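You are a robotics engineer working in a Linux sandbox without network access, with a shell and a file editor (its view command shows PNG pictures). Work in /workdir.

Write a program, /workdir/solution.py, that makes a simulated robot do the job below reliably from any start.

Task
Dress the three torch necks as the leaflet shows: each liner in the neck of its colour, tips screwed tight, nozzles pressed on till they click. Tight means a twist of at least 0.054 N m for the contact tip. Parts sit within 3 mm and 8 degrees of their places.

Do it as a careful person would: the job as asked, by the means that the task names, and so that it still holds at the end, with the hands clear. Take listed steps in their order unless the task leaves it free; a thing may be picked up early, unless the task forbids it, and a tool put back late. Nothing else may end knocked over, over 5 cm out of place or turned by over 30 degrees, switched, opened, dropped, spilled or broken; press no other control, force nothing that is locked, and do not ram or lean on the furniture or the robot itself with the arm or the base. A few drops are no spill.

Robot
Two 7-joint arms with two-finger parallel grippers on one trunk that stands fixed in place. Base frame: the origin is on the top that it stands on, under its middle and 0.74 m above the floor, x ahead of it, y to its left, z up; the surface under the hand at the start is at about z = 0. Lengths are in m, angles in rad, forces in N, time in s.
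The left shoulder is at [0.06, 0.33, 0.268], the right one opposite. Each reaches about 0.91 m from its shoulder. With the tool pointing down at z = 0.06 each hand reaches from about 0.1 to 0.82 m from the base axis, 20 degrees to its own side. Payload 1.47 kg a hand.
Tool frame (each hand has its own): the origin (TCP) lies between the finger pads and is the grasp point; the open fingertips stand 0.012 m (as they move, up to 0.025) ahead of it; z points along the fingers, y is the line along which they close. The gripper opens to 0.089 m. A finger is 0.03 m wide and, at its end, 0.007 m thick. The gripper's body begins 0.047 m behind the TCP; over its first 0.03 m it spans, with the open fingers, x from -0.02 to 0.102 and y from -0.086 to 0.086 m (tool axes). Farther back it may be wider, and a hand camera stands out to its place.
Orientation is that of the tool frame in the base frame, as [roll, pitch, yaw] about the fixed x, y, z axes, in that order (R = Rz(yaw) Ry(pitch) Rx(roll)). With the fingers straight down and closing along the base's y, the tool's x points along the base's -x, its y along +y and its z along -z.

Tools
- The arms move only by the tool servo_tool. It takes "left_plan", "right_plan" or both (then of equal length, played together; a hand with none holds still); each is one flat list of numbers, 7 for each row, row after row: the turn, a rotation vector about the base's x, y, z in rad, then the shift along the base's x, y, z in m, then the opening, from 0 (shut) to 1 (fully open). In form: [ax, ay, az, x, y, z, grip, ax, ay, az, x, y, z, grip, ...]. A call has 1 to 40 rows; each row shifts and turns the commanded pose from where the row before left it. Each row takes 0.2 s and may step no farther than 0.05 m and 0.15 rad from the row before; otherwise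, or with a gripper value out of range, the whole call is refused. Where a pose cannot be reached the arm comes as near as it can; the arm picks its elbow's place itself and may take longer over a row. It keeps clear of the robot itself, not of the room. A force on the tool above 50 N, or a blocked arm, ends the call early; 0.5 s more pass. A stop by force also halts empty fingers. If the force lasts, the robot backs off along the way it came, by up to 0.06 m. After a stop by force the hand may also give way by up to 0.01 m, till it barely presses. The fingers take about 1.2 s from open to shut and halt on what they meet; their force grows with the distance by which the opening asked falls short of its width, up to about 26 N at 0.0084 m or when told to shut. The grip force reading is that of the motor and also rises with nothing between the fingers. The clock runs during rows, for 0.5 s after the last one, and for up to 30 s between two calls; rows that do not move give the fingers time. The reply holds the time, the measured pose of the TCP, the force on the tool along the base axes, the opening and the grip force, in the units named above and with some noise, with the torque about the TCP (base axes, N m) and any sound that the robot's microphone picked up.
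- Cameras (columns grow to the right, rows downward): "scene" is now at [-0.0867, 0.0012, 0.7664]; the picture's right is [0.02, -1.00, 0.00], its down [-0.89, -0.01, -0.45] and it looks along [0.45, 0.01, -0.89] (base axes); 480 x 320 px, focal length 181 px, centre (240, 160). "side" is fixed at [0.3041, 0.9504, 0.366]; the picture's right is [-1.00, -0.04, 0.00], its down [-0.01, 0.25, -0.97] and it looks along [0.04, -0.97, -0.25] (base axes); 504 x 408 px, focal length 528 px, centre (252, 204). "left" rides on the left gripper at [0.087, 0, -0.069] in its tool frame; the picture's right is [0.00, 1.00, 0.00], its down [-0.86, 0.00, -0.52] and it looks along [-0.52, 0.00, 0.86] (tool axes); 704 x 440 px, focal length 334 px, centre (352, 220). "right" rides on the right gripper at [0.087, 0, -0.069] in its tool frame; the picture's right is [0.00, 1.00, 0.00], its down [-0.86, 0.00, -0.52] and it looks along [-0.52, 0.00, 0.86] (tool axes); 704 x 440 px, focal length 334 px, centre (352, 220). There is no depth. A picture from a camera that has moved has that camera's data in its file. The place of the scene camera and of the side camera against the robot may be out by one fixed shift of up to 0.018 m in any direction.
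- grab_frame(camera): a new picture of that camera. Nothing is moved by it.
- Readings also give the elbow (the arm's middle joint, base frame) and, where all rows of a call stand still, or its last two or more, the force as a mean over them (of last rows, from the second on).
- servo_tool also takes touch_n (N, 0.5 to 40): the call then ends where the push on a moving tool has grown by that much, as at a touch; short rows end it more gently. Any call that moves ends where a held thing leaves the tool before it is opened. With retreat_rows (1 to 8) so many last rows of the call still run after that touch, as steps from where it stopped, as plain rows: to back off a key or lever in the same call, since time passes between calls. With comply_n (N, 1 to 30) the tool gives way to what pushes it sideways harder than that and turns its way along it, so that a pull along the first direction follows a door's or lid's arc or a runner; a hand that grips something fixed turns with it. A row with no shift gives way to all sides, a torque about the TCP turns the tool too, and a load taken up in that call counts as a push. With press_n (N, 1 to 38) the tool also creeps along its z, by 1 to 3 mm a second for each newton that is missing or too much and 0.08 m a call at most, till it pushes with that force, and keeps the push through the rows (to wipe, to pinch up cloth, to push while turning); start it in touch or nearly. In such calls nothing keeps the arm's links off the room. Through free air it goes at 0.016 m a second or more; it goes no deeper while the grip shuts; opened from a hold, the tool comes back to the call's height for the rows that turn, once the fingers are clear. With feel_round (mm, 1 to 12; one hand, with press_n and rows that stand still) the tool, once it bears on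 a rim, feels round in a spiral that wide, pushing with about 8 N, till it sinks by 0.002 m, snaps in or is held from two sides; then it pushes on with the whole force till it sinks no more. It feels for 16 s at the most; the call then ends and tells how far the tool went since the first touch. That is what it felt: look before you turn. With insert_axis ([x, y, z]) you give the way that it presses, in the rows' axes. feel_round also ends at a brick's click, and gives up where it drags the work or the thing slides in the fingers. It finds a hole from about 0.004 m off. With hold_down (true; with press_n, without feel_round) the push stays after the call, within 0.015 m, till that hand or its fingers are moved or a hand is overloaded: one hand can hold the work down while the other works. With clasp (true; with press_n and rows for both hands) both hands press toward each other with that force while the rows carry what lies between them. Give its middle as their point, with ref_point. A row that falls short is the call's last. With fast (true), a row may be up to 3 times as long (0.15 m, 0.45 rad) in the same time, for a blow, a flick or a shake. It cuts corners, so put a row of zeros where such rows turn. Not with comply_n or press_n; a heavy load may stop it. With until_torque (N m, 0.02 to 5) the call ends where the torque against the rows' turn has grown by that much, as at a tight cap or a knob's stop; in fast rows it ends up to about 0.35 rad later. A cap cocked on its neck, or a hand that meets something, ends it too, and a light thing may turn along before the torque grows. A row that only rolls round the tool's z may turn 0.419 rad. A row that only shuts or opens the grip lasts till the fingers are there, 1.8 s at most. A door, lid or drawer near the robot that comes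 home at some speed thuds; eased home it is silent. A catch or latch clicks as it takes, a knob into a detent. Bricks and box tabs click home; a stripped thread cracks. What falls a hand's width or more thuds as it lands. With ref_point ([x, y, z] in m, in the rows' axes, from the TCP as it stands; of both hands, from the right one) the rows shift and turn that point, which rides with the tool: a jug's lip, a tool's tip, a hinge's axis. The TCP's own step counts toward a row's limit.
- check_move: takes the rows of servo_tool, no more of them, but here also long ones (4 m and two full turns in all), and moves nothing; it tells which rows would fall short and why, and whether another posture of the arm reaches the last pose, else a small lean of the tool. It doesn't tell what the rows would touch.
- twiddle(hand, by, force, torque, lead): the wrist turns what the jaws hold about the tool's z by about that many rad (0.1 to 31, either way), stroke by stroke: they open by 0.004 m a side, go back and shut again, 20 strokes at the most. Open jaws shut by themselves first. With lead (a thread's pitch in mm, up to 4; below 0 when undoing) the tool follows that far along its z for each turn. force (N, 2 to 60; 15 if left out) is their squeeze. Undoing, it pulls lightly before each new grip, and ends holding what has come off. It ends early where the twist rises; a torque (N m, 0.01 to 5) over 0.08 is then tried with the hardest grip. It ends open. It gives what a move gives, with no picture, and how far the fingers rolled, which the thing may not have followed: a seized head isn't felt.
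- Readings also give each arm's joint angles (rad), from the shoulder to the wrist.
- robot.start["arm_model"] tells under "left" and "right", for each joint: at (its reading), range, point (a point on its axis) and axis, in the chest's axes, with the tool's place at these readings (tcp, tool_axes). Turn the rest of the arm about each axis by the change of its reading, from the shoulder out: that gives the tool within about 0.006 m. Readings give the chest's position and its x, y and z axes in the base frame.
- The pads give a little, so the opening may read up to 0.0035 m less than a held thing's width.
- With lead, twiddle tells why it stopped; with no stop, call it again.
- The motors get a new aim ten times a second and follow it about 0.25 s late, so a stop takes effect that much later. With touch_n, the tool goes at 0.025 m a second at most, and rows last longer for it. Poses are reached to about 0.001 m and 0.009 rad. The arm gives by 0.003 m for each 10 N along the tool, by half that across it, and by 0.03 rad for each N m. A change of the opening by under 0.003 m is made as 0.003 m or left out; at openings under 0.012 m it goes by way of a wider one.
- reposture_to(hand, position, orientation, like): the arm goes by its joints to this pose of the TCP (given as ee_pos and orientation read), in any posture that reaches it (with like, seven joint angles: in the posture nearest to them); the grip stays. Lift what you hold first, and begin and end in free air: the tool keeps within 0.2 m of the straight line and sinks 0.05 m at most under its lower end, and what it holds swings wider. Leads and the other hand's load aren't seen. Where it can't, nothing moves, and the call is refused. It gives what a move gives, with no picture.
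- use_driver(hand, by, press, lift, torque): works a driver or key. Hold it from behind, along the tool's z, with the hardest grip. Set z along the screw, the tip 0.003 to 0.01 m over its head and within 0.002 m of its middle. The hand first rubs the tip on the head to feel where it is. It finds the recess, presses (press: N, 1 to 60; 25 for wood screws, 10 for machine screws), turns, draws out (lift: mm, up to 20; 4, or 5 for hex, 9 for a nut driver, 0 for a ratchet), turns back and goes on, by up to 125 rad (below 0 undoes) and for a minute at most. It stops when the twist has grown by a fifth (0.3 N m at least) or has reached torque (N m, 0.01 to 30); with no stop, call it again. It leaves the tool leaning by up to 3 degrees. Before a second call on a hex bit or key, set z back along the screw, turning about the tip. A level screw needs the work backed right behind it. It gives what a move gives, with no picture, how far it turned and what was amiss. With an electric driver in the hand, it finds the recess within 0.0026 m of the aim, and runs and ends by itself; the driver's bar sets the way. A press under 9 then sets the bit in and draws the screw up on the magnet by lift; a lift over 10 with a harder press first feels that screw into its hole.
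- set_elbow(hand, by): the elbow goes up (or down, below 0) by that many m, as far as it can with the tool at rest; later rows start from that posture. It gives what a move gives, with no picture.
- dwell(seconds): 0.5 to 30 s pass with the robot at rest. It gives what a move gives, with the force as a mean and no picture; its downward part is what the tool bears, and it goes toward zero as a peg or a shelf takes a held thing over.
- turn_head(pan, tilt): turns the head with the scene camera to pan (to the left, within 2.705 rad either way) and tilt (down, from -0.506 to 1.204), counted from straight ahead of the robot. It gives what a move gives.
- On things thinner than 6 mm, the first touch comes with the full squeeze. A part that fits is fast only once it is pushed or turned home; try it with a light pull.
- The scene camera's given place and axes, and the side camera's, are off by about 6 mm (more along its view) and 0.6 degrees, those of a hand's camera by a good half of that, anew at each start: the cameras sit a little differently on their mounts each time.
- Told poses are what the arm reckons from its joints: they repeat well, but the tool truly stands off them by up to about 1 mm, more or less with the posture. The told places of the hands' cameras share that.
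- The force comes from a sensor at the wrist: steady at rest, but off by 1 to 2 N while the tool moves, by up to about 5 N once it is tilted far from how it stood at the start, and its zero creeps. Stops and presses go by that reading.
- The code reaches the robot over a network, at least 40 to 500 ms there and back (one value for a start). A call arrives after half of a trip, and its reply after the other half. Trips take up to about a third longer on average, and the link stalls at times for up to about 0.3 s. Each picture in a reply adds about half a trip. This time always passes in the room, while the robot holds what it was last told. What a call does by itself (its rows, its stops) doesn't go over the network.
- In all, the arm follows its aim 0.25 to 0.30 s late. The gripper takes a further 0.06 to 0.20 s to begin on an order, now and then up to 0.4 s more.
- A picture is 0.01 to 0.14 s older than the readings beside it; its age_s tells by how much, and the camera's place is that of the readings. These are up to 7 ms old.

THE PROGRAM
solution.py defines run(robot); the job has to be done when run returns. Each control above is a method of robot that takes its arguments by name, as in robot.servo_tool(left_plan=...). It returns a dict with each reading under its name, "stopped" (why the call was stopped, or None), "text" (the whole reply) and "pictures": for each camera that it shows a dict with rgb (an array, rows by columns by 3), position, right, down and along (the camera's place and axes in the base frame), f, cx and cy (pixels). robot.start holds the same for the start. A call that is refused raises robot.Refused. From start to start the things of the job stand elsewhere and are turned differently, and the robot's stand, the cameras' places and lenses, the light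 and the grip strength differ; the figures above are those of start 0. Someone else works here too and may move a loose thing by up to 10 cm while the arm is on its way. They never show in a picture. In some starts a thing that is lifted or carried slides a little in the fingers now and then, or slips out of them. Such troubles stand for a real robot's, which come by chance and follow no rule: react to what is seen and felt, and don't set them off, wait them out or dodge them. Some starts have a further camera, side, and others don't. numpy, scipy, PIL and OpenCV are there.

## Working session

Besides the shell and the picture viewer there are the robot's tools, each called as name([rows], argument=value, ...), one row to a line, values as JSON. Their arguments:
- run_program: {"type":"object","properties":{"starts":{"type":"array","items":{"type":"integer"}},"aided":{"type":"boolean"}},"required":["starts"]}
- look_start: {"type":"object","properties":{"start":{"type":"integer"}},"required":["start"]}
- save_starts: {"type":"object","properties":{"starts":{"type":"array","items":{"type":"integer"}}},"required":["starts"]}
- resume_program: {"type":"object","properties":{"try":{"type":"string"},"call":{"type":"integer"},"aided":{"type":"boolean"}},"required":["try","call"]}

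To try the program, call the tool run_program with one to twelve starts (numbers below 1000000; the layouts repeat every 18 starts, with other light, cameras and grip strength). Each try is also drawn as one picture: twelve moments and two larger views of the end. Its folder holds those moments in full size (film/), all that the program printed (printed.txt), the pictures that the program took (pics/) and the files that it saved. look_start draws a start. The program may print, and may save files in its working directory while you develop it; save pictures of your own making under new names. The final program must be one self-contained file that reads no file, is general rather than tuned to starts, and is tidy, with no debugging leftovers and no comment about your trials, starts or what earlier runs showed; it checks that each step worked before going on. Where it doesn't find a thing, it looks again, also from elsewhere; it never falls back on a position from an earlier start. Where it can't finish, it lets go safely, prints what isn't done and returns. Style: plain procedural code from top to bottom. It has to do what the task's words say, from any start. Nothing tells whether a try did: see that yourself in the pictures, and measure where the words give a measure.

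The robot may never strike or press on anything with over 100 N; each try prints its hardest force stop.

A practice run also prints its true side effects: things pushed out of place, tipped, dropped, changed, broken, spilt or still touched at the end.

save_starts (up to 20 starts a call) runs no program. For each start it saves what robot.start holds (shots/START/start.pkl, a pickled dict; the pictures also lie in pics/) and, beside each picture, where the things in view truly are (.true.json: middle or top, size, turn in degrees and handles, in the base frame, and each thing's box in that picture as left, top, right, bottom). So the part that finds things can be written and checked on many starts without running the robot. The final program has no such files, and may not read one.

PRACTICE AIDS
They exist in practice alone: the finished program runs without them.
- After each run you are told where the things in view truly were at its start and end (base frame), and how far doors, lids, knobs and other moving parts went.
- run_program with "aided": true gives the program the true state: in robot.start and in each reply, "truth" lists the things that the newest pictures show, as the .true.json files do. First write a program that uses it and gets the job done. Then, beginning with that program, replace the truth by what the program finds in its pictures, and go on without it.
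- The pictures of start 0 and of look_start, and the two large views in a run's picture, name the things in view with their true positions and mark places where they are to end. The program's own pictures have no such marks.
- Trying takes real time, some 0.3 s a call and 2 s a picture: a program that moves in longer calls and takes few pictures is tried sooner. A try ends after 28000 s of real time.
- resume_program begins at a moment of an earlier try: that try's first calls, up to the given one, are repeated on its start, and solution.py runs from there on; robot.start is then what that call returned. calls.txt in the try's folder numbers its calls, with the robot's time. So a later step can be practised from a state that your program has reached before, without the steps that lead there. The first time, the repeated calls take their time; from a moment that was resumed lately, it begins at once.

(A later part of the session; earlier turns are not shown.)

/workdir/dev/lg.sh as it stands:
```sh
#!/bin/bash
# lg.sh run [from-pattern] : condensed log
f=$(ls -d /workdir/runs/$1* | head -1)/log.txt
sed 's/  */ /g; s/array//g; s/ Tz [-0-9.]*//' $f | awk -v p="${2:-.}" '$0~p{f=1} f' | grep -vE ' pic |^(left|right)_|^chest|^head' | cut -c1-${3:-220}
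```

run_program(starts=[19,38,25,26,27,28,47,49,32,51,34,35], aided=true)

```text
start 19: the program ran to its end; ended at 1319 s after 562 calls; force stops 0; side effects: none; picture: runs/019_start19/film.png
truly, at the start (base frame, m): blue wire liner middle [0.305, 0.15, 0.029], turned -90.0 degrees; insulator ring middle [0.399, 0.249, 0.006], turned -96.0 degrees; gas diffuser middle [0.128, 0.197, 0.007], turned -66.0 degrees; red wire liner middle [0.305, 0.1, 0.029], turned -90.0 degrees; insulator ring middle [0.253, 0.199, 0.006], turned 57.0 degrees; gas diffuser middle [0.321, -0.117, 0.007], turned -143.0 degrees; yellow wire liner middle [0.305, 0.2, 0.029], turned -90.0 degrees; insulator ring middle [0.035, -0.106, 0.006], turned 149.0 degrees; gas diffuser middle [0.138, -0.032, 0.007], turned 3.0 degrees; contact tip middle [0.332, -0.397, 0.006], turned 102.0 degrees; plated nozzle middle [0.227, -0.305, 0.013], turned -169.0 degrees; contact tip middle [0.32, -0.311, 0.006], turned 142.0 degrees; plated nozzle middle [0.354, -0.224, 0.013], turned -179.0 degrees; contact tip middle [0.236, -0.36, 0.006], turned -123.0 degrees; plated nozzle middle [0.152, -0.303, 0.013], turned -91.0 degrees; leaflet middle [0.478, -0.127, 0.133], turned -86.0 degrees
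truly, at the end (base frame, m): blue wire liner middle [0.239, -0.015, 0.117], turned 130.0 degrees; insulator ring middle [0.24, -0.014, 0.098], turned -118.0 degrees; gas diffuser middle [0.24, -0.1, 0.111], turned 59.0 degrees; red wire liner middle [0.24, -0.099, 0.117], turned -106.0 degrees; insulator ring middle [0.24, -0.1, 0.098], turned -135.0 degrees; gas diffuser middle [0.24, -0.185, 0.111], turned -154.0 degrees; yellow wire liner middle [0.24, -0.185, 0.117], turned -157.0 degrees; insulator ring middle [0.24, -0.185, 0.098], turned -12.0 degrees; gas diffuser middle [0.24, -0.015, 0.111], turned -20.0 degrees; contact tip middle [0.24, -0.1, 0.137], turned 104.0 degrees; plated nozzle middle [0.227, -0.305, 0.013], turned -169.0 degrees; contact tip middle [0.24, -0.015, 0.137], turned 100.0 degrees; plated nozzle middle [0.354, -0.224, 0.013], turned -179.0 degrees; contact tip middle [0.24, -0.185, 0.137], turned 62.0 degrees; plated nozzle middle [0.152, -0.303, 0.013], turned -91.0 degrees; leaflet middle [0.478, -0.127, 0.133], turned -86.0 degrees
the left arm fell short; trying again
the right arm was stopped; trying again
the right arm was stopped; trying again
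the right arm was stopped; trying again
the right arm was stopped; trying again
the right arm was stopped; trying again
the right arm was stopped; trying again
the right arm was stopped; trying again

start 38: the program ran to its end; ended at 1465 s after 706 calls; force stops 0; side effects: none; picture: runs/019_start38/film.png
truly, at the start (base frame, m): blue wire liner middle [0.305, 0.25, 0.029], turned -90.0 degrees; insulator ring middle [0.093, 0.011, 0.006], turned -86.0 degrees; gas diffuser middle [0.054, 0.214, 0.007], turned 115.0 degrees; red wire liner middle [0.305, 0.2, 0.029], turned -90.0 degrees; insulator ring middle [0.115, 0.198, 0.006], turned -164.0 degrees; gas diffuser middle [0.261, 0.204, 0.007], turned 71.0 degrees; yellow wire liner middle [0.305, 0.3, 0.029], turned -90.0 degrees; insulator ring middle [0.257, 0.381, 0.006], turned -71.0 degrees; gas diffuser middle [0.219, 0.194, 0.007], turned 133.0 degrees; contact tip middle [0.407, -0.164, 0.006], turned -5.0 degrees; plated nozzle middle [0.002, -0.183, 0.013], turned -40.0 degrees; contact tip middle [0.159, -0.106, 0.006], turned -57.0 degrees; plated nozzle middle [0.339, 0.094, 0.013], turned 133.0 degrees; contact tip middle [0.446, -0.255, 0.006], turned -50.0 degrees; plated nozzle middle [0.237, -0.223, 0.013], turned -33.0 degrees; leaflet middle [0.518, 0.105, 0.133], turned -99.0 degrees
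truly, at the end (base frame, m): blue wire liner middle [0.24, 0.085, 0.117], turned -35.0 degrees; insulator ring middle [0.24, 0.084, 0.098], turned 89.0 degrees; gas diffuser middle [0.24, -0.085, 0.111], turned 20.0 degrees; red wire liner middle [0.24, 0.0, 0.117], turned -82.0 degrees; insulator ring middle [0.241, 0.0, 0.098], turned 34.0 degrees; gas diffuser middle [0.24, 0.085, 0.111], turned -115.0 degrees; yellow wire liner middle [0.24, -0.085, 0.117], turned 40.0 degrees; insulator ring middle [0.24, -0.085, 0.098], turned 100.0 degrees; gas diffuser middle [0.24, 0.0, 0.111], turned 125.0 degrees; contact tip middle [0.24, -0.085, 0.137], turned 86.0 degrees; plated nozzle middle [0.24, -0.085, 0.131], turned -87.0 degrees; contact tip middle [0.24, 0.085, 0.137], turned 111.0 degrees; plated nozzle middle [0.24, 0.085, 0.131], turned 99.0 degrees; plated nozzle middle [0.24, 0.0, 0.131], turned -79.0 degrees
All three necks are dressed.

start 25: the program ran to its end; ended at 1732 s after 783 calls; force stops 0; side effects: none; picture: runs/019_start25/film.png
truly, at the start (base frame, m): blue wire liner middle [0.355, 0.25, 0.029], turned -90.0 degrees; insulator ring middle [0.385, 0.065, 0.006], turned -27.0 degrees; gas diffuser middle [0.3, 0.187, 0.007], turned 50.0 degrees; red wire liner middle [0.355, 0.2, 0.029], turned -90.0 degrees; insulator ring middle [0.481, 0.304, 0.006], turned 78.0 degrees; gas diffuser middle [0.28, 0.253, 0.007], turned -69.0 degrees; yellow wire liner middle [0.355, 0.3, 0.029], turned -90.0 degrees; insulator ring middle [0.133, 0.163, 0.006], turned -68.0 degrees; gas diffuser middle [0.212, 0.403, 0.007], turned -20.0 degrees; contact tip middle [0.277, -0.198, 0.006], turned -163.0 degrees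; plated nozzle middle [0.262, -0.326, 0.013], turned 100.0 degrees; contact tip middle [0.222, -0.104, 0.006], turned -99.0 degrees; plated nozzle middle [0.14, -0.14, 0.013], turned 168.0 degrees; contact tip middle [0.344, -0.16, 0.006], turned 28.0 degrees; plated nozzle middle [0.141, -0.395, 0.013], turned -93.0 degrees; leaflet middle [0.55, -0.089, 0.133], turned -83.0 degrees
truly, at the end (base frame, m): blue wire liner middle [0.29, 0.085, 0.117], turned 120.0 degrees; insulator ring middle [0.29, 0.0, 0.098], turned -155.0 degrees; gas diffuser middle [0.29, 0.085, 0.111], turned 41.0 degrees; red wire liner middle [0.29, 0.0, 0.117], turned -111.0 degrees; insulator ring middle [0.29, 0.085, 0.098], turned 40.0 degrees; gas diffuser middle [0.29, 0.0, 0.111], turned -81.0 degrees; yellow wire liner middle [0.29, -0.085, 0.117], turned -141.0 degrees; insulator ring middle [0.291, -0.085, 0.098], turned -97.0 degrees; gas diffuser middle [0.29, -0.085, 0.111], turned 140.0 degrees; contact tip middle [0.29, 0.085, 0.137], turned -88.0 degrees; plated nozzle middle [0.29, 0.0, 0.131], turned 83.0 degrees; contact tip middle [0.29, -0.085, 0.137], turned 106.0 degrees; plated nozzle middle [0.29, 0.085, 0.131], turned -101.0 degrees; contact tip middle [0.29, 0.0, 0.137], turned -94.0 degrees; plated nozzle middle [0.29, -0.085, 0.131], turned 115.0 degrees
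the fingers missed the ring; trying again
the right arm can't reach the nozzle; trying again
the nozzle left the fingers; trying again
All three necks are dressed.

start 26: the program ran to its end; ended at 1460 s after 781 calls; force stops 0; side effects: none; picture: runs/019_start26/film.png
truly, at the start (base frame, m): blue wire liner middle [0.405, 0.2, 0.029], turned -90.0 degrees; insulator ring middle [0.449, 0.082, 0.006], turned 118.0 degrees; gas diffuser middle [0.262, -0.127, 0.007], turned -179.0 degrees; red wire liner middle [0.405, 0.15, 0.029], turned -90.0 degrees; insulator ring middle [0.223, -0.09, 0.006], turned 11.0 degrees; gas diffuser middle [0.26, 0.289, 0.007], turned -36.0 degrees; yellow wire liner middle [0.405, 0.25, 0.029], turned -90.0 degrees; insulator ring middle [0.323, 0.258, 0.006], turned -80.0 degrees; gas diffuser middle [0.553, 0.333, 0.007], turned -10.0 degrees; contact tip middle [0.341, -0.236, 0.006], turned 55.0 degrees; plated nozzle middle [0.458, -0.089, 0.013], turned 84.0 degrees; contact tip middle [0.297, -0.41, 0.006], turned -28.0 degrees; plated nozzle middle [0.43, -0.311, 0.013], turned 85.0 degrees; contact tip middle [0.265, -0.022, 0.006], turned 178.0 degrees; plated nozzle middle [0.172, -0.287, 0.013], turned -32.0 degrees; leaflet middle [0.621, -0.052, 0.133], turned -82.0 degrees
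truly, at the end (base frame, m): insulator ring middle [0.34, -0.05, 0.098], turned 109.0 degrees; gas diffuser middle [0.34, 0.035, 0.111], turned 176.0 degrees; insulator ring middle [0.34, 0.035, 0.098], turned 28.0 degrees; gas diffuser middle [0.34, -0.135, 0.111], turned 83.0 degrees; insulator ring middle [0.34, -0.135, 0.098], turned -114.0 degrees; gas diffuser middle [0.34, -0.05, 0.111], turned -64.0 degrees; contact tip middle [0.34, 0.035, 0.137], turned 71.0 degrees; plated nozzle middle [0.34, -0.05, 0.131], turned -82.0 degrees; contact tip middle [0.34, -0.05, 0.137], turned 101.0 degrees; plated nozzle middle [0.34, 0.035, 0.131], turned -85.0 degrees; contact tip middle [0.34, -0.135, 0.137], turned 143.0 degrees; plated nozzle middle [0.339, -0.135, 0.131], turned -61.0 degrees
the diffuser left the fingers; trying again
the diffuser isn't to be seen on the red neck
the tip left the fingers; trying again
All three necks are dressed.

start 27: the program ran to its end; ended at 1599 s after 679 calls; force stops 0; side effects: none; picture: runs/019_start27/film.png
truly, at the start (base frame, m): blue wire liner middle [0.405, 0.2, 0.029], turned -90.0 degrees; insulator ring middle [0.459, 0.074, 0.006], turned -49.0 degrees; gas diffuser middle [0.433, 0.006, 0.007], turned -79.0 degrees; red wire liner middle [0.405, 0.15, 0.029], turned -90.0 degrees; insulator ring middle [0.496, 0.314, 0.006], turned -64.0 degrees; gas diffuser middle [0.342, 0.24, 0.007], turned 115.0 degrees; yellow wire liner middle [0.405, 0.25, 0.029], turned -90.0 degrees; insulator ring middle [0.303, 0.379, 0.006], turned -98.0 degrees; gas diffuser middle [0.339, 0.133, 0.007], turned -133.0 degrees; contact tip middle [0.193, -0.337, 0.006], turned 70.0 degrees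; plated nozzle middle [0.381, -0.496, 0.013], turned -165.0 degrees; contact tip middle [0.434, -0.24, 0.006], turned -28.0 degrees; plated nozzle middle [0.224, -0.012, 0.013], turned 87.0 degrees; contact tip middle [0.273, -0.032, 0.006], turned -20.0 degrees; plated nozzle middle [0.305, -0.316, 0.013], turned -34.0 degrees; leaflet middle [0.626, -0.074, 0.133], turned -90.0 degrees
truly, at the end (base frame, m): blue wire liner middle [0.34, 0.035, 0.117], turned 80.0 degrees; insulator ring middle [0.34, 0.035, 0.098], turned -86.0 degrees; gas diffuser middle [0.34, -0.135, 0.111], turned -87.0 degrees; red wire liner middle [0.34, -0.05, 0.117], turned -111.0 degrees; insulator ring middle [0.34, -0.049, 0.098], turned -113.0 degrees; gas diffuser middle [0.34, -0.049, 0.111], turned 75.0 degrees; yellow wire liner middle [0.34, -0.135, 0.117], turned -145.0 degrees; insulator ring middle [0.34, -0.135, 0.098], turned -170.0 degrees; gas diffuser middle [0.34, 0.035, 0.111], turned -142.0 degrees; contact tip middle [0.34, -0.05, 0.137], turned 98.0 degrees; plated nozzle middle [0.381, -0.496, 0.013], turned -165.0 degrees; contact tip middle [0.34, 0.035, 0.137], turned 79.0 degrees; plated nozzle middle [0.224, -0.012, 0.013], turned 87.0 degrees; contact tip middle [0.125, 0.267, 0.006], turned -27.0 degrees; plated nozzle middle [0.305, -0.316, 0.013], turned -34.0 degrees
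the tip left the fingers; trying again
the tip isn't to be seen on the red neck
the tip can't be got at; trying again
the tip can't be got at; trying again
the tip can't be got at; trying again
the tip can't be got at; trying again
the tip can't be got at; trying again
the tip can't be got at; trying again
the tip can't be got at; trying again

start 28: the program ran to its end; ended at 1740 s after 781 calls; force stops 0; side effects: none; picture: runs/019_start28/film.png
truly, at the start (base frame, m): blue wire liner middle [0.405, 0.3, 0.029], turned -90.0 degrees; insulator ring middle [0.251, -0.083, 0.006], turned -68.0 degrees; gas diffuser middle [0.232, 0.229, 0.007], turned 29.0 degrees; red wire liner middle [0.405, 0.25, 0.029], turned -90.0 degrees; insulator ring middle [0.35, 0.244, 0.006], turned 5.0 degrees; gas diffuser middle [0.318, 0.319, 0.007], turned -165.0 degrees; yellow wire liner middle [0.405, 0.35, 0.029], turned -90.0 degrees; insulator ring middle [0.261, 0.347, 0.006], turned -41.0 degrees; gas diffuser middle [0.453, 0.208, 0.007], turned -146.0 degrees; contact tip middle [0.453, -0.005, 0.006], turned -49.0 degrees; plated nozzle middle [0.365, -0.125, 0.013], turned 21.0 degrees; contact tip middle [0.266, 0.127, 0.006], turned 119.0 degrees; plated nozzle middle [0.284, -0.022, 0.013], turned 141.0 degrees; contact tip middle [0.242, -0.177, 0.006], turned -38.0 degrees; plated nozzle middle [0.33, -0.344, 0.013], turned 139.0 degrees; leaflet middle [0.596, -0.087, 0.133], turned -90.0 degrees
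truly, at the end (base frame, m): blue wire liner middle [0.34, 0.135, 0.117], turned 104.0 degrees; insulator ring middle [0.34, 0.135, 0.098], turned -65.0 degrees; gas diffuser middle [0.34, -0.035, 0.111], turned -178.0 degrees; red wire liner middle [0.34, 0.051, 0.117], turned -108.0 degrees; insulator ring middle [0.34, 0.051, 0.098], turned -15.0 degrees; gas diffuser middle [0.34, 0.05, 0.111], turned 156.0 degrees; yellow wire liner middle [0.339, -0.035, 0.117], turned -141.0 degrees; insulator ring middle [0.34, -0.035, 0.098], turned -84.0 degrees; gas diffuser middle [0.34, 0.135, 0.111], turned -155.0 degrees; contact tip middle [0.34, 0.05, 0.137], turned -74.0 degrees; plated nozzle middle [0.34, 0.135, 0.131], turned -101.0 degrees; contact tip middle [0.34, -0.035, 0.137], turned -114.0 degrees; plated nozzle middle [0.34, -0.035, 0.131], turned 148.0 degrees; contact tip middle [0.34, 0.135, 0.137], turned 82.0 degrees; plated nozzle middle [0.34, 0.05, 0.131], turned 102.0 degrees
the fingers missed the tip; trying again
All three necks are dressed.

start 47: the program ran to its end; ended at 1791 s after 759 calls; force stops 0; side effects: none; picture: runs/019_start47/film.png
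truly, at the start (base frame, m): blue wire liner middle [0.355, 0.15, 0.029], turned -90.0 degrees; insulator ring middle [0.225, -0.1, 0.006], turned 30.0 degrees; gas diffuser middle [0.371, -0.035, 0.007], turned -62.0 degrees; red wire liner middle [0.355, 0.1, 0.029], turned -90.0 degrees; insulator ring middle [0.253, 0.148, 0.006], turned -92.0 degrees; gas diffuser middle [0.213, -0.02, 0.007], turned 180.0 degrees; yellow wire liner middle [0.355, 0.2, 0.029], turned -90.0 degrees; insulator ring middle [0.146, 0.122, 0.006], turned 11.0 degrees; gas diffuser middle [0.297, 0.257, 0.007], turned -144.0 degrees; contact tip middle [0.371, 0.036, 0.006], turned -77.0 degrees; plated nozzle middle [0.023, -0.245, 0.013], turned 156.0 degrees; contact tip middle [0.343, -0.302, 0.006], turned 20.0 degrees; plated nozzle middle [0.215, -0.275, 0.013], turned -42.0 degrees; contact tip middle [0.206, -0.489, 0.006], turned 121.0 degrees; plated nozzle middle [0.211, -0.193, 0.013], turned -158.0 degrees; leaflet middle [0.545, -0.024, 0.133], turned -76.0 degrees
truly, at the end (base frame, m): blue wire liner middle [0.291, -0.015, 0.117], turned 129.0 degrees; insulator ring middle [0.29, -0.185, 0.098], turned 19.0 degrees; gas diffuser middle [0.29, -0.185, 0.111], turned 109.0 degrees; red wire liner middle [0.29, -0.1, 0.117], turned -104.0 degrees; insulator ring middle [0.29, -0.015, 0.098], turned 49.0 degrees; gas diffuser middle [0.29, -0.1, 0.111], turned -172.0 degrees; yellow wire liner middle [0.29, -0.185, 0.117], turned -126.0 degrees; insulator ring middle [0.29, -0.1, 0.098], turned -16.0 degrees; gas diffuser middle [0.29, -0.015, 0.111], turned -108.0 degrees; contact tip middle [0.29, -0.185, 0.137], turned 107.0 degrees; plated nozzle middle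 [0.023, -0.245, 0.013], turned 156.0 degrees; contact tip middle [0.29, -0.015, 0.137], turned -92.0 degrees; plated nozzle middle [0.29, -0.1, 0.131], turned -85.0 degrees; contact tip middle [0.29, -0.1, 0.137], turned 101.0 degrees; plated nozzle middle [0.29, -0.015, 0.131], turned -111.0 degrees
the right arm can't reach the nozzle; trying again
the right arm can't reach the nozzle; trying again
the left arm can't reach the nozzle; trying again
the left arm can't reach the nozzle; trying again
the left arm can't reach the nozzle; trying again
the right arm can't reach the nozzle; trying again
the left arm can't reach the nozzle; trying again

start 49: the program ran to its end; ended at 1458 s after 761 calls; force stops 0; side effects: none; picture: runs/019_start49/film.png
truly, at the start (base frame, m): blue wire liner middle [0.355, 0.2, 0.029], turned -90.0 degrees; insulator ring middle [0.422, 0.161, 0.006], turned -129.0 degrees; gas diffuser middle [0.09, 0.004, 0.007], turned 157.0 degrees; red wire liner middle [0.355, 0.15, 0.029], turned -90.0 degrees; insulator ring middle [0.536, 0.247, 0.006], turned 33.0 degrees; gas diffuser middle [0.329, 0.379, 0.007], turned 10.0 degrees; yellow wire liner middle [0.355, 0.25, 0.029], turned -90.0 degrees; insulator ring middle [0.146, 0.029, 0.006], turned -73.0 degrees; gas diffuser middle [0.228, 0.104, 0.007], turned -4.0 degrees; contact tip middle [0.166, -0.075, 0.006], turned -20.0 degrees; plated nozzle middle [0.252, -0.029, 0.013], turned -91.0 degrees; contact tip middle [0.249, -0.099, 0.006], turned 88.0 degrees; plated nozzle middle [0.414, -0.451, 0.013], turned 40.0 degrees; contact tip middle [0.062, -0.146, 0.006], turned 30.0 degrees; plated nozzle middle [0.196, -0.16, 0.013], turned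 -10.0 degrees; leaflet middle [0.577, -0.089, 0.133], turned -90.0 degrees
truly, at the end (base frame, m): blue wire liner middle [0.29, 0.035, 0.117], turned 97.0 degrees; insulator ring middle [0.29, 0.035, 0.098], turned -164.0 degrees; gas diffuser middle [0.29, -0.135, 0.111], turned 172.0 degrees; red wire liner middle [0.29, -0.05, 0.117], turned -112.0 degrees; insulator ring middle [0.29, -0.135, 0.098], turned -7.0 degrees; gas diffuser middle [0.29, -0.05, 0.111], turned 151.0 degrees; yellow wire liner middle [0.29, -0.135, 0.117], turned -160.0 degrees; insulator ring middle [0.29, -0.05, 0.098], turned -57.0 degrees; gas diffuser middle [0.29, 0.035, 0.111], turned 153.0 degrees; contact tip middle [0.29, 0.035, 0.137], turned -84.0 degrees; plated nozzle middle [0.29, -0.135, 0.131], turned 167.0 degrees; contact tip middle [0.29, -0.135, 0.137], turned -38.0 degrees; plated nozzle middle [0.29, -0.05, 0.131], turned 100.0 degrees; contact tip middle [0.29, -0.05, 0.137], turned -93.0 degrees; plated nozzle middle [0.29, 0.035, 0.131], turned -92.0 degrees
the diffuser left the fingers; trying again
the diffuser isn't to be seen on the yellow neck
All three necks are dressed.

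start 32: the program ran to its end; ended at 1367 s after 704 calls; force stops 0; side effects: none; picture: runs/019_start32/film.png
truly, at the start (base frame, m): blue wire liner middle [0.355, 0.2, 0.029], turned -90.0 degrees; insulator ring middle [0.389, -0.184, 0.006], turned -63.0 degrees; red wire liner middle [0.355, 0.15, 0.029], turned -90.0 degrees; insulator ring middle [0.395, -0.128, 0.006], turned -123.0 degrees; gas diffuser middle [0.14, 0.063, 0.007], turned 136.0 degrees; yellow wire liner middle [0.355, 0.25, 0.029], turned -90.0 degrees; insulator ring middle [0.209, 0.233, 0.006], turned 178.0 degrees; gas diffuser middle [0.221, 0.276, 0.007], turned 67.0 degrees; contact tip middle [0.257, 0.144, 0.006], turned 53.0 degrees; plated nozzle middle [0.161, -0.016, 0.013], turned 127.0 degrees; contact tip middle [0.38, -0.259, 0.006], turned -180.0 degrees; plated nozzle middle [0.368, -0.065, 0.013], turned -81.0 degrees; contact tip middle [0.321, -0.285, 0.006], turned 99.0 degrees; plated nozzle middle [0.415, -0.405, 0.013], turned -178.0 degrees; leaflet middle [0.569, -0.001, 0.133], turned -100.0 degrees
truly, at the end (base frame, m): blue wire liner middle [0.29, 0.035, 0.117], turned 99.0 degrees; insulator ring middle [0.29, 0.035, 0.098], turned -171.0 degrees; red wire liner middle [0.29, -0.05, 0.117], turned -106.0 degrees; insulator ring middle [0.29, -0.049, 0.098], turned -106.0 degrees; gas diffuser middle [0.29, 0.035, 0.111], turned 141.0 degrees; yellow wire liner middle [0.29, -0.135, 0.117], turned -140.0 degrees; insulator ring middle [0.29, -0.135, 0.098], turned -83.0 degrees; gas diffuser middle [0.29, -0.135, 0.111], turned -120.0 degrees; contact tip middle [0.29, -0.05, 0.137], turned -90.0 degrees; plated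 nozzle middle [0.29, 0.036, 0.131], turned -95.0 degrees; contact tip middle [0.29, 0.035, 0.137], turned 106.0 degrees; plated nozzle middle [0.29, -0.135, 0.131], turned 105.0 degrees; contact tip middle [0.29, -0.135, 0.137], turned 110.0 degrees; plated nozzle middle [0.291, -0.05, 0.131], turned 99.0 degrees
All three necks are dressed.

start 51: the program ran to its end; ended at 1456 s after 693 calls; force stops 0; side effects: none; picture: runs/019_start51/film.png
truly, at the start (base frame, m): blue wire liner middle [0.405, 0.1, 0.029], turned -90.0 degrees; insulator ring middle [0.095, 0.123, 0.006], turned -145.0 degrees; gas diffuser middle [0.213, -0.137, 0.007], turned 89.0 degrees; red wire liner middle [0.405, 0.05, 0.029], turned -90.0 degrees; insulator ring middle [0.341, 0.051, 0.006], turned -69.0 degrees; gas diffuser middle [0.443, -0.139, 0.007], turned -109.0 degrees; yellow wire liner middle [0.405, 0.15, 0.029], turned -90.0 degrees; insulator ring middle [0.264, -0.155, 0.006], turned 50.0 degrees; gas diffuser middle [0.352, 0.201, 0.007], turned -155.0 degrees; contact tip middle [0.181, -0.241, 0.006], turned 168.0 degrees; plated nozzle middle [0.259, -0.406, 0.013], turned 16.0 degrees; contact tip middle [0.194, -0.188, 0.006], turned 33.0 degrees; plated nozzle middle [0.156, -0.108, 0.013], turned 50.0 degrees; contact tip middle [0.329, -0.355, 0.006], turned 17.0 degrees; plated nozzle middle [0.403, -0.519, 0.013], turned 0.0 degrees; leaflet middle [0.617, -0.212, 0.133], turned -99.0 degrees
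truly, at the end (base frame, m): blue wire liner middle [0.34, -0.065, 0.117], turned 130.0 degrees; insulator ring middle [0.34, -0.15, 0.098], turned -22.0 degrees; gas diffuser middle [0.34, -0.15, 0.111], turned 45.0 degrees; red wire liner middle [0.34, -0.15, 0.117], turned -107.0 degrees; insulator ring middle [0.34, -0.064, 0.098], turned -72.0 degrees; gas diffuser middle [0.34, -0.235, 0.111], turned 69.0 degrees; yellow wire liner middle [0.34, -0.235, 0.117], turned -125.0 degrees; insulator ring middle [0.339, -0.235, 0.098], turned 27.0 degrees; gas diffuser middle [0.34, -0.065, 0.111], turned -13.0 degrees; contact tip middle [0.34, -0.235, 0.137], turned 45.0 degrees; plated nozzle middle [0.34, -0.235, 0.131], turned 86.0 degrees; contact tip middle [0.34, -0.15, 0.137], turned 83.0 degrees; plated nozzle middle [0.34, -0.065, 0.131], turned 76.0 degrees; contact tip middle [0.34, -0.065, 0.137], turned 100.0 degrees; plated nozzle middle [0.34, -0.15, 0.131], turned 95.0 degrees
All three necks are dressed.

start 34: the program ran to its end; ended at 1386 s after 688 calls; force stops 0; side effects: none; picture: runs/019_start34/film.png
truly, at the start (base frame, m): blue wire liner middle [0.405, 0.3, 0.029], turned -90.0 degrees; insulator ring middle [0.448, 0.096, 0.006], turned -17.0 degrees; gas diffuser middle [0.451, -0.04, 0.007], turned 136.0 degrees; red wire liner middle [0.405, 0.25, 0.029], turned -90.0 degrees; insulator ring middle [0.21, 0.054, 0.006], turned 165.0 degrees; gas diffuser middle [0.395, 0.473, 0.007], turned -123.0 degrees; yellow wire liner middle [0.405, 0.35, 0.029], turned -90.0 degrees; insulator ring middle [0.348, 0.273, 0.006], turned -52.0 degrees; gas diffuser middle [0.129, 0.222, 0.007], turned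 -42.0 degrees; contact tip middle [0.283, -0.05, 0.006], turned 32.0 degrees; plated nozzle middle [0.192, -0.017, 0.013], turned -32.0 degrees; contact tip middle [0.42, -0.189, 0.006], turned 98.0 degrees; plated nozzle middle [0.18, -0.271, 0.013], turned -130.0 degrees; contact tip middle [0.412, -0.286, 0.006], turned -115.0 degrees; plated nozzle middle [0.324, -0.147, 0.013], turned -6.0 degrees; leaflet middle [0.633, 0.027, 0.133], turned -92.0 degrees
truly, at the end (base frame, m): insulator ring middle [0.34, -0.035, 0.098], turned -147.0 degrees; gas diffuser middle [0.34, 0.05, 0.111], turned -38.0 degrees; red wire liner middle [0.34, 0.05, 0.117], turned -111.0 degrees; insulator ring middle [0.34, 0.05, 0.098], turned -173.0 degrees; insulator ring middle [0.34, 0.135, 0.098], turned -70.0 degrees; gas diffuser middle [0.34, -0.035, 0.111], turned 175.0 degrees; contact tip middle [0.34, -0.035, 0.137], turned 108.0 degrees; plated nozzle middle [0.34, 0.135, 0.131], turned 79.0 degrees; contact tip middle [0.34, 0.05, 0.137], turned 127.0 degrees; plated nozzle middle [0.34, -0.035, 0.131], turned 87.0 degrees; contact tip middle [0.34, 0.135, 0.137], turned 127.0 degrees; plated nozzle middle [0.34, 0.05, 0.131], turned 93.0 degrees
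All three necks are dressed.

start 35: the program ran to its end; ended at 1729 s after 751 calls; force stops 0; side effects: none; picture: runs/019_start35/film.png
truly, at the start (base frame, m): blue wire liner middle [0.405, 0.1, 0.029], turned -90.0 degrees; insulator ring middle [0.173, -0.159, 0.006], turned 128.0 degrees; gas diffuser middle [0.164, -0.241, 0.007], turned -92.0 degrees; red wire liner middle [0.405, 0.05, 0.029], turned -90.0 degrees; insulator ring middle [0.341, 0.085, 0.006], turned -53.0 degrees; gas diffuser middle [0.398, 0.26, 0.007], turned 0.0 degrees; yellow wire liner middle [0.405, 0.15, 0.029], turned -90.0 degrees; insulator ring middle [0.339, 0.133, 0.006], turned 121.0 degrees; gas diffuser middle [0.179, -0.203, 0.007], turned 168.0 degrees; contact tip middle [0.263, -0.092, 0.006], turned 123.0 degrees; plated nozzle middle [0.216, -0.389, 0.013], turned -17.0 degrees; contact tip middle [0.25, -0.514, 0.006], turned -45.0 degrees; plated nozzle middle [0.458, -0.058, 0.013], turned 134.0 degrees; contact tip middle [0.467, -0.384, 0.006], turned 26.0 degrees; plated nozzle middle [0.443, -0.303, 0.013], turned 93.0 degrees; leaflet middle [0.615, -0.119, 0.133], turned -93.0 degrees
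truly, at the end (base frame, m): insulator ring middle [0.34, -0.235, 0.098], turned 49.0 degrees; gas diffuser middle [0.34, -0.235, 0.111], turned 34.0 degrees; insulator ring middle [0.34, -0.066, 0.098], turned -123.0 degrees; gas diffuser middle [0.34, -0.065, 0.111], turned -53.0 degrees; insulator ring middle [0.34, -0.15, 0.098], turned 101.0 degrees; gas diffuser middle [0.34, -0.15, 0.111], turned -66.0 degrees; contact tip middle [0.34, -0.065, 0.137], turned 103.0 degrees; plated nozzle middle [0.341, -0.235, 0.132], turned 28.0 degrees; contact tip middle [0.34, -0.235, 0.137], turned 108.0 degrees; plated nozzle middle [0.34, -0.15, 0.131], turned 98.0 degrees; contact tip middle [0.34, -0.15, 0.137], turned -73.0 degrees; plated nozzle middle [0.34, -0.065, 0.131], turned -88.0 degrees
the nozzle left the fingers; trying again
the nozzle left the fingers; trying again
All three necks are dressed.
```

```bash
cd /workdir; grep -c . runs/019*/log.txt; grep -il "leant" runs/019*/log.txt runs/019*/printed.txt; grep -h "leant" runs/019*/log.txt | cut -c1-250 | head; grep -n '!!!' runs/019_start19/log.txt | head -3; dev/lg.sh 019_start19 "===== nozzle" 330 | head -70
```

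```text
runs/019_start19/log.txt:767
runs/019_start25/log.txt:1022
runs/019_start26/log.txt:1015
runs/019_start27/log.txt:929
runs/019_start28/log.txt:1021
runs/019_start32/log.txt:911
runs/019_start34/log.txt:894
runs/019_start35/log.txt:979
runs/019_start38/log.txt:914
runs/019_start47/log.txt:993
runs/019_start49/log.txt:1004
runs/019_start51/log.txt:898
368:!!! the left arm fell short; trying again
718:!!! the right arm was stopped; trying again
726:!!! the right arm was stopped; trying again
===== nozzle blue after call 546 cpu 143 wall 1249
pick nozzle
 plan nozzle [ 151. -303.] ('shift', 'left', 12.4, 'tilt 24')
 plan nozzle [ 355. -224.] ('pass', 'left', 4.0, 'tilt 8')
 plan nozzle [ 226. -306.] ('pass', 'left', 4.2, 'tilt 8')
 547 reposture_to REFUSED it found no way there; nothing moved
 548 servo r 1248.5 [ 383.2 -357.3 246.1] F [1.8, 0.3, 0.6] w 0.0888 e [-0.1 -0.3 -0. ] [-1. -4. -0.] 
 549 servo r 1250.0 [ 369.4 -458.6 258.8] F [1.5, 0.2, 0.5] w 0.0888 e [-0.2 0.2 -0. ] [ 4. -4. -2.] 
 550 servo r 1251.4 [ 352.1 -496.9 265.1] F [1.6, -0.2, 0.8] w 0.0888 e [27.1 56.9 -9.6] [ 61. 44. 106.] [-0.43 -0.15 -0.21 2.08 0.16 1.6 0.3 ] ['stopped in row 4 (left hand): the arm was blocked (arm near the other arm); the commanded pose is now the meas']
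!!! the right arm was stopped; trying again
make_safe
pick nozzle
 plan nozzle [ 151. -303.] ('shift', 'left', 12.4, 'tilt 24')
 plan nozzle [ 355. -224.] ('pass', 'left', 4.0, 'tilt 8')
 plan nozzle [ 226. -306.] ('pass', 'left', 4.2, 'tilt 8')
 551 reposture_to REFUSED it found no way there; nothing moved
 552 servo r 1262.9 [ 348. -504.1 266.6] F [1.7, 0.3, 1.2] w 0.0888 e [25.4 48.5 -8.7] [ 46. 42. 100.] [-0.44 -0.16 -0.22 2.08 0.15 1.6 0.3 ] ['stopped in row 3 (left hand): the arm was blocked (arm near the other arm); the commanded pose is now the meas']
!!! the right arm was stopped; trying again
make_safe
pick nozzle
 plan nozzle [ 151. -303.] ('shift', 'left', 12.4, 'tilt 24')
 plan nozzle [ 355. -224.] ('pass', 'left', 4.0, 'tilt 8')
 plan nozzle [ 226. -306.] ('pass', 'left', 4.2, 'tilt 8')
 553 reposture_to REFUSED it found no way there; nothing moved
 554 servo r 1273.9 [ 346.9 -506.5 266.6] F [1.2, 0.1, 0.8] w 0.0888 e [ 28.5 51.3 -10. ] [ 52. 45. 105.] [-0.44 -0.16 -0.22 2.08 0.15 1.59 0.29] ['stopped in row 2 (left hand): the arm was blocked (arm near the other arm); the commanded pose is now the meas']
!!! the right arm was stopped; trying again
make_safe
pick nozzle
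 plan nozzle [ 151. -303.] ('shift', 'left', 12.4, 'tilt 24')
 plan nozzle [ 355. -224.] ('pass', 'left', 4.0, 'tilt 8')
 plan nozzle [ 226. -306.] ('pass', 'left', 4.2, 'tilt 8')
 555 reposture_to REFUSED it found no way there; nothing moved
 556 servo r 1285.0 [ 341.9 -515.5 268.2] F [1.6, 0.1, 1.0] w 0.0888 e [24.6 44.4 -8.9] [45. 37. 92.] [-0.45 -0.18 -0.24 2.09 0.14 1.59 0.29] ['stopped in row 3 (left hand): the arm was blocked (arm near the other arm); the commanded pose is now the meas']
!!! the right arm was stopped; trying again
make_safe
pick nozzle
 plan nozzle [ 151. -303.] ('shift', 'left', 12.4, 'tilt 24')
 plan nozzle [ 355. -224.] ('pass', 'left', 4.0, 'tilt 8')
 plan nozzle [ 226. -306.] ('pass', 'left', 4.2, 'tilt 8')
 557 reposture_to REFUSED it found no way there; nothing moved
 558 servo r 1296.1 [ 341.6 -515.9 268.1] F [1.7, 0.3, 1.1] w 0.0888 e [ 30.3 50.3 -10.6] [ 56. 44. 104.] [-0.45 -0.17 -0.24 2.09 0.14 1.59 0.29] ['stopped in row 2 (left hand): the arm was blocked (arm near the other arm); the commanded pose is now the meas']
!!! the right arm was stopped; trying again
make_safe
pick nozzle
 plan nozzle [ 151. -303.] ('shift', 'left', 12.4, 'tilt 24')
 plan nozzle [ 355. -224.] ('pass', 'left', 4.0, 'tilt 8')
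 plan nozzle [ 226. -306.] ('pass', 'left', 4.2, 'tilt 8')
 559 reposture_to REFUSED it found no way there; nothing moved
 560 servo r 1306.9 [ 340.6 -517. 268.8] F [1.3, 0.0, 1.5] w 0.0888 e [29.3 49.2 -9.3] [ 52. 39. 102.] [-0.45 -0.18 -0.24 2.09 0.14 1.59 0.28] ['stopped in row 2 (left hand): the arm was blocked (arm near the other arm); the commanded pose is now the meas']
!!! the right arm was stopped; trying again
make_safe
pick nozzle
 plan nozzle [ 151. -303.] ('shift', 'left', 12.4, 'tilt 24')
 plan nozzle [ 355. -224.] ('pass', 'left', 4.0, 'tilt 8')
 plan nozzle [ 226. -306.] ('pass', 'left', 4.2, 'tilt 8')
 561 reposture_to REFUSED it found no way there; nothing moved
 562 servo r 1318.4 [ 340.8 -516.6 268.4] F [1.6, 0.2, 1.3] w 0.0888 e [ 30.5 50.5 -10.2] [ 55. 42. 104.] [-0.45 -0.18 -0.24 2.09 0.14 1.58 0.28] ['stopped in row 2 (left hand): the arm was blocked (arm near the other arm); the commanded pose is now the meas']
!!! the right arm was stopped; trying again
cpu 213 wall 1407
```

```bash
cd /workdir; dev/lg.sh 019_start19 "===== tip yellow" 250 | head -48 | cut -c1-200; echo; sed -n 355,375p runs/019_start19/log.txt | sed 's/  */ /g' | cut -c1-330; cat dev/load.py
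```

```text
===== tip yellow after call 461 cpu 125 wall 1013
pick tip
 plan tip [ 236. -360.] ('shift', 'right', 8.3, 'tilt 24')
 462 repos l 1010.2 [176. 38.5 223.6] F [-0.4, -1.7, 0.4] w 0.0297 e [-0.3 -0.4 -0.5] [ 1. 0. -3.] 
 463 repos l 1011.8 [152.9 155.8 316.6] F [-1.1, -4.2, 1.8] w 0.0297 e [-0. -0.3 -0.5] [-6. -3. 0.] 
 464 reposture_to REFUSED it found no way there; nothing moved
 465 servo l 1013.8 [207.9 218.4 313.1] F [-1.7, -5.3, 2.2] w 0.0297 e [0.5 0. 0.2] [-0. 0. 3.] 
 466 servo l 1015.7 [251.1 268.9 321.3] F [-2.0, -6.3, 2.6] w 0.0297 e [-0. 0.1 0.2] [-2. 0. -3.] 
 467 servo l 1017.8 [283. 305.4 327. ] F [-2.3, -6.9, 2.9] w 0.0297 e [ 0. 0.4 -1. ] [-0. 1. -2.] 
 468 repos l 1019.7 [228. 448.9 254.1] F [-2.2, -4.7, 3.3] w 0.0297 e [-0.6 0. -0.4] [-1. -1. 1.] 
 469 repos l 1021.7 [200.3 536.2 236.1] F [-0.9, -1.1, 1.2] w 0.0297 e [-0.2 0.5 -0.1] [1. 1. 2.] 
 470 repos l 1023.5 [ 48.2 709.8 340.6] F [0.2, -0.4, -0.6] w 0.0297 e [-0.7 -0. 0.6] [-1. -0. -5.] 
 471 servo r 1025.7 [378.8 -19.9 283.2] F [1.1, -0.1, -0.2] w 0.0269 e [-0.3 -0.5 0.1] [-1. -1. 2.] 
 472 repos r 1027.7 [ 351.8 -203.8 243.1] F [1.2, -0.2, -0.2] w 0.0269 e [-0.4 -1.8 -0.1] [2. 1. 2.] 
 473 repos r 1030.3 [ 248.2 -342.4 140.6] F [1.0, 0.0, 0.1] w 0.0269 e [0.1 0.3 0.6] [-5. 2. -4.] 
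 474 repos r 1031.6 [ 248.6 -342.4 80.2] F [0.9, -0.3, 0.0] w 0.0269 e [ 0.5 0.3 -0.4] [0. 1. 1.] 
 part nozzle [ 225.5 -306. 12.8] yaw -170 rise 0.00 seen 0.78 fit 0.98 | truth d=[1.5 1. 0.2] tilt 90 yaw -169.0 z [0.0, 0.026]
 part tip [ 235.6 -360.8 6.6] yaw -123 rise 0.00 seen 0.73 fit 0.98 | truth d=[ 0.4 0.8 -0.6] tilt 91 yaw -123.0 z [0.0, 0.013]
 part blue liner [ 161. -300.8 2.5] yaw 86 rise 0.00 seen 0.28 fit 0.07 | truth d=[ 78. 285.8 114.5] tilt 0 yaw 130.0 z [0.092, 0.142]
 part ring [ 253.8 -299.2 11.5] yaw 149 rise 0.00 seen 0.26 fit 0.05 | truth d=[-13.8 114.2 86.5] tilt 0 yaw -12.0 z [0.092, 0.104]
 plan tip [ 236. -361.] ('shift', 'right', 8.2, 'tilt 24')
 476 servo r 1037.4 [ 244.8 -346.2 72.1] F [1.3, 0.1, 0.2] w 0.0269 e [-0. 0.5 0.6] [ 1. -2. -1.] 
 478 servo r 1040.3 [ 235. -361.8 30.4] F [1.1, 0.0, 0.1] w 0.0269 {'touch_n': 5} e [0.2 0.2 0.1] [ 1. -2. -1.] 
 479 servo r 1041.9 [ 235. -361.7 30.5] F [1.0, 0.2, 0.2] w 0.012 e [0.2 0.3 0.2] [ 1. -2. -1.] 
 480 servo r 1043.5 [ 247.6 -342.8 80.6] F [1.1, 0.2, -0.4] w 0.012 e [0.5 0.5 0. ] [ 1. -2. -1.] 
put_down right
 481 repos r 1046.8 [ 247.1 -342.6 240.7] F [1.2, 0.0, -0.1] w 0.012 e [0.1 0.1 0.7] [ 2. -1. 1.] 
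 482 repos r 1049.2 [ 255.4 -184.8 250.7] F [1.0, -0.2, -0.3] w 0.012 e [-0.4 -0.5 -0.4] [ 1. 4. -1.] 
 483 repos r 1051.0 [149.4 -31.3 239.7] F [0.9, 0.0, -0.2] w 0.012 e [-0.6 -0.3 -0.3] [-2. 3. -4.] 
 484 repos r 1052.5 [149.8 -31.6 85.2] F [0.8, -0.3, -0.3] w 0.012 e [-0.2 -0.6 -0.3] [-0. 3. 3.] 
 485 servo r 1055.1 [149.8 -30.9 43.2] F [0.9, 0.0, -0.3] w 0.012 e [-0.2 0.1 0.7] [-0. 3. 3.] 
 486 servo r 1057.5 [149.9 -30.9 30.7] F [0.9, -0.1, 0.8] w 0.012 {'touch_n': 3} e [-0.1 0.1 3.2] [-0. 3. 3.] ['stopped in row 8 (right hand): the force on the tool changed by as much as was asked; th
 487 servo r 1058.8 [149.9 -31. 30.6] F [0.9, 0.0, 0.2] w 0.0244 e [-0.1 0. -0.1] [-0. 3. 3.] 
 488 servo r 1060.2 [149.8 -30.8 85.9] F [1.0, -0.1, 0.3] w 0.0244 e [-0.2 0.2 0.2] [4. 1. 4.] 
 part tip [149.4 -30. 6.6] yaw -92 rise 0.00 seen 0.75 fit 0.50 | truth d=[ 0.6 2. -0.6] tilt 91 yaw -92.0 z [0.0, 0.013]
pick tip
 plan tip [149. -30.] ('pass', 'right', 2.0, 'tilt 0')
 490 servo r 1062.8 [149.8 -31. 85.4] F [0.9, -0.2, 0.2] w 0.0272 e [-0.2 0. -0.3] [-0. 3. 3.] 
 491 repos r 1064.5 [150.7 -8.1 240.7] F [1.3, 0.1, 0.4] w 0.0272 e [0.5 0.3 0.7] [ 2. -2. -0.] 
 492 repos r 1066.2 [149.6 -8.4 82. ] F [1.3, 0.1, 0.4] w 0.0272 e [-0.6 0. 0.2] [-4. -0. -2.] 
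 part tip [149.6 -29.3 6.6] yaw -92 rise 0.00 seen 0.78 fit 0.77 | truth d=[ 0.4 1.3 -0.6] tilt 91 yaw -92.0 z [0.0, 0.013]
 plan tip [150. -29.] ('pass', 'right', 2.0, 'tilt 0')
 494 servo r 1068.2 [149.9 -7.3 71.8] F [1.2, 0.0, 0.4] w 0.0272 e [-0.3 0.5 0. ] [-0. -2. -2.] 
 496 servo r 1071.0 [149.9 -7.8 27. ] F [1.2, -0.1, 0.4] w 0.0272 {'touch_n': 5} e [-0.3 -0. 0.2] [-0. -2. -2.] 
 497 servo r 1072.7 [149.9 -7.8 27.1] F [1.2, -0.1, 0.6] w 0.0143 e [-0.3 -0. 0.3] [-0. -2. -2.] 
 498 servo r 1074.3 [149.6 -8.1 81.8] F [1.1, 0.1, 0.3] w 0.0143 e [-0.6 -0.3 0. ] [-0. -2. -2.] 
pass_over right
 499 repos r 1077.3 [149.6 -8.1 190.1] F [1.3, 0.2, 0.2] w 0.0143 e [0. 0.1 0.1] [ 1. -0. 0.] 

 263 servo r 477.3 [127.4 196.2 30.1] F [0.6, -0.2, 0.3] Tz 0.04 w 0.0196 e [-0.2 -1. -0.3] [1. 4. 4.] 
 264 servo r 479.8 [137.6 190.7 83.6] F [0.6, 0.0, 0.1] Tz 0.03 w 0.0196 e [ 0.2 -0.5 -0.6] [1. 4. 4.] 
bring_to_neck right diffuser red
 265 repos r 482.9 [197.8 60.3 187.1] F [0.6, -0.1, 0.1] Tz 0.02 w 0.0196 e [ 0.2 -0.6 -0.4] [ 1. 2. -2.] 
 266 repos r 485.6 [238.2 -99.9 240.2] F [0.6, -0.1, 0.2] Tz 0.01 w 0.0196 e [-0.1 -0. 0.2] [ 1. -1. 3.] 
 267 repos r 486.7 [237.8 -99.7 192.3] F [0.5, 0.0, 0.4] Tz 0.02 w 0.0196 e [-0.5 0.2 0.2] [ 1. -1. 3.] 
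 268 repos l 493.6 [409.8 533.4 385.8] F [0.5, -0.6, -0.9] Tz 0.0 w 0.0316 e [-0.5 1. 0.1] [-2. 2. 5.] 
 269 repos l 495.4 [481.2 162. 510.4] F [-0.5, -1.5, 0.4] Tz 0.08 w 0.0316 e [-0.9 0.1 0.1] [ 1. 0. -3.] 
 270 repos l 498.1 [277.5 -83.8 670.3] F [-2.3, -3.8, 2.9] Tz -0.07 w 0.0316 e [0.5 0.9 0.1] [5. 2. 1.] 
 271 reposture_to REFUSED it found no way there; nothing moved
 272 servo l 499.7 [ 273.1 -124.7 604.7] F [-1.9, -2.9, 2.7] Tz -0.11 w 0.0316 e [0.4 0.1 0.3] [-1. -1. 4.] 
 273 servo l 501.9 [ 272.9 -150.2 529. ] F [-1.4, -2.1, 2.3] Tz -0.13 w 0.0316 e [-0.5 0.3 0.9] [-4. 3. 0.] 
 274 servo l 503.1 [ 277.3 -156.5 487.1] F [-1.4, -1.9, 2.3] Tz -0.13 w 0.0316 e [-3.2 5.1 40.1] [-57. 94. 79.] [0.66 0.24 0.01 1.47 1.25 1.82 1.02] ['left hand out of reach, approached as far as the arm can: row 2 (row 2: the arm would meet the other arm; shor']
!!! the left arm fell short; trying again
make_safe
 275 servo r 505.5 [231.3 -94.6 231.3] F [0.5, -0.2, 0.1] Tz 0.01 w 0.0196 {'touch_n': 15} e [-0.2 -0.2 0.2] [ 2. -1. 0.] 
bring_to_neck right diffuser red
 276 repos l 507.9 [395.8 112.7 405.1] F [0.2, 0.1, -0.2] Tz -0.01 w 0.0316 e [-0.5 0.6 0.6] [-3. 0. 2.] 
 277 repos l 510.5 [356.6 402.9 352.2] F [0.7, -0.5, -0.5] Tz 0.03 w 0.0316 e [0.4 0. 0.1] [ 0. -3. -4.] 
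 278 repos l 513.0 [241.6 561.2 323.8] F [-0.1, -2.2, 0.8] Tz 0.1 w 0.0316 e [-0.1 0.5 0.5] [-0. -1. -3.] 
 279 repos l 514.6 [132.9 640.4 351.4] F [0.1, -0.9, 0.6] Tz -0.01 w 0.0316 e [-0.2 0.6 0.6] [-2. -2. 4.] 
import pickle,glob,time,json,sys,os
for f in sorted(glob.glob('/workdir/src/*.py')): exec(compile(open(f).read(),f,'exec'))
np.set_printoptions(suppress=True,linewidth=200)
def mvec(M):
    D=inverse(CAMERA)@M; return (np.r_[D[:3,3],rotvec(D[:3,:3])]*1000).round(2)
def mount_of(m):
    m=np.array(m)*1e-3
    return CAMERA@pose(turn(m[3:]),m[:3])
def truths(layout):
    T={}
    for f in glob.glob(f'/workdir/shots/{layout%18}/pics/*.true.json'):
        for t in json.load(open(f))['things']: T[(t['name'],tuple(t['centre']))]=t
    out=[]
    for t in T.values():
        n=t['name']; k=n.replace(' wire','') if 'liner' in n else n.split()[-1]
        if k=='leaflet': out.append((k,t)); continue
        a=heading(np.radians(t['yaw'])) if t['tilt']>45 else Z
        out.append((k,pose(frame(a,X if a[2] else Z),np.array(t['centre'])-a*length(k)/2)))
    return out
def bgr(view,sc=1): return cv2.resize((np.clip(view['rgb'][...,::-1],0,1)*255).astype(np.uint8),None,fx=sc,fy=sc,interpolation=cv2.INTER_CUBIC)
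def dots(im,uv,sc=1,col=(0,0,255),r=0):
    for u in (np.reshape(uv,(-1,2))+.5)*sc-.5:
        if abs(u).max()<1e4: cv2.circle(im,(int(round(u[0])),int(round(u[1]))),r,col,-1)
def drawbox(im,view,b,sc=1,col=(0,255,0)):
    T,h=b; C=np.array([[i,j,k] for i in(-1,1) for j in(-1,1) for k in(-1,1)])
    P=apply(T,C*h)
    if apply(inverse(view['camera']),P)[:,2].min()<.01: return
    uv=project(view,P)
    for i in range(8):
        for j in range(i):
            if abs(C[i]-C[j]).sum()==2: cv2.line(im,tuple(((uv[i]*sc+.5)).astype(int)),tuple((uv[j]*sc+.5).astype(int)),col,1,cv2.LINE_AA)
def tile(ims,cols):
    h=max(i.shape[0] for i in ims); w=max(i.shape[1] for i in ims); M=np.zeros((-(-len(ims)//cols)*h,cols*w,3),np.uint8)
    for k,i in enumerate(ims): M[k//cols*h:k//cols*h+i.shape[0],k%cols*w:k%cols*w+i.shape[1]]=i
    return M
def fake_job(layout,dressed=()):
    st=pickle.load(open(f'/workdir/shots/{layout}/start.pkl','rb')); arms={k:arm_model(st,k) for k in HANDS}
    tr=truths(layout); nb=[T for k,T in tr if k=='blue liner'][0][:3,3]*[1,1,0]; N=nb+[-.065,-.25,0]; lf=[T for k,T in tr if k=='leaflet'][0]
    necks={'blue':N+.085*Y,'red':N,'yellow':N-.085*Y}; T=pose(p=N)
    F=[box(T,[-0.028,-0.138,0],[0.063,0.138,0.009]),box(T,[-0.008,-0.121,0],[0.047,0.121,0.033])]+[box(pose(p=f),[-0.009,-0.013,0],[0.038,0.013,0.07]) for f in necks.values()]
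    a=np.radians(lf['yaw']+90); TL=pose(turn(a*Z),np.array(lf['centre'])*[1,1,0]-.0965*heading(a))@pose(turn((LEAFLET_LEAN-np.pi/2)*Y))
    F+=bound_boxes(N)+[box(pose(p=nb),[-.017,-.076,0],[.017,.076,.022]),box(TL,[-.004,-.216,-.17],[LEAFLET_SLANT+.008,.216,.004])]
    job={'reading':dict(st),'arms':arms,'held':{h:None for h in HANDS},'necks':necks,'dressed':{c:list(dressed) for c in necks},'stand':stand_boxes(arms),'furniture':F,
      'parts':[{'kind':k,'pose':T,'fit':1} for k,T in tr if k!='leaflet'],'goal':{},'failed':{h:[] for h in HANDS},'random':np.random.default_rng(0),'bias':{h:np.zeros(3) for h in HANDS},'park':{h:park_posture(arms[h]) for h in HANDS}}
    for h in HANDS: put(job,h,job['park'][h])
    return job
def put(job,h,q):
    T=tool_poses(job['arms'][h],q)[0]; job['reading'].update({h+'_joint angles':q,h+'_ee_pos':T[:3,3],h+'_orientation':Rotation.from_matrix(T[:3,:3]).as_euler('xyz')})
def rundir(r): return glob.glob(f'/workdir/runs/{r}*')[0]
def dumps(r,tags=None):
    d=rundir(r); out=[]
    with open(d+'/dump.pkl','rb') as f:
        while True:
            try: e=pickle.load(f)
            except EOFError: break
            if tags is None or e[0] in tags: out.append(e)
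    return out
def revive(r,job,v,neck=None,keep=True):
    f=picfile(r,v['n'])
    v=dict(v); v['rgb']=cv2.GaussianBlur(cv2.imread(f)[...,::-1].astype(np.float32)/255,(0,0),0.6); C=v['camera']
    v['depth']=depth_picture(v,v['boxes']+room_boxes(job,neck=neck,loose=False),v['balls']) if not keep else None
    if keep:
        prepare(job,v,room_boxes(job,neck=neck,loose=False)); v['camera']=C
    return v
def crop(v,pt,half=45,sc=3,marks=()):
    im=bgr(v,sc)
    for P,col in marks: dots(im,project(v,P),sc,col)
    u=((project(v,pt)+.5)*sc).astype(int); H=half*sc
    im=cv2.copyMakeBorder(im,H,H,H,H,0); u=np.clip(u,0,[im.shape[1]-2*H,im.shape[0]-2*H])
    return im[u[1]:u[1]+2*H,u[0]:u[0]+2*H][::-1,::-1].copy()
def label(im,t): cv2.putText(im,str(t),(2,12),0,.42,(0,255,255),1); return im
def truth_of(tr,kind,p):
    T=[t for t in tr if (t['name'].replace(' wire','') if 'liner' in t['name'] else t['name'].split()[-1])==kind]
    return min(T,key=lambda t:norm(np.array(t['centre'])-p)) if T else None

_PF={}
def picfile(r,n):
    if r not in _PF:
        d=rundir(r); ns=[int(l.split()[0]) for l in open(d+'/log.txt') if l.split()[1:2]==['pic']]
        fs=sorted([f for f in glob.glob(d+'/pics/*.png') if not os.path.basename(f).startswith('000')],key=lambda f:int(os.path.basename(f).split('_')[0]))
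        _PF[r]=dict(zip(ns,fs[len(fs)-len(ns):]))
    return _PF[r][n]
```

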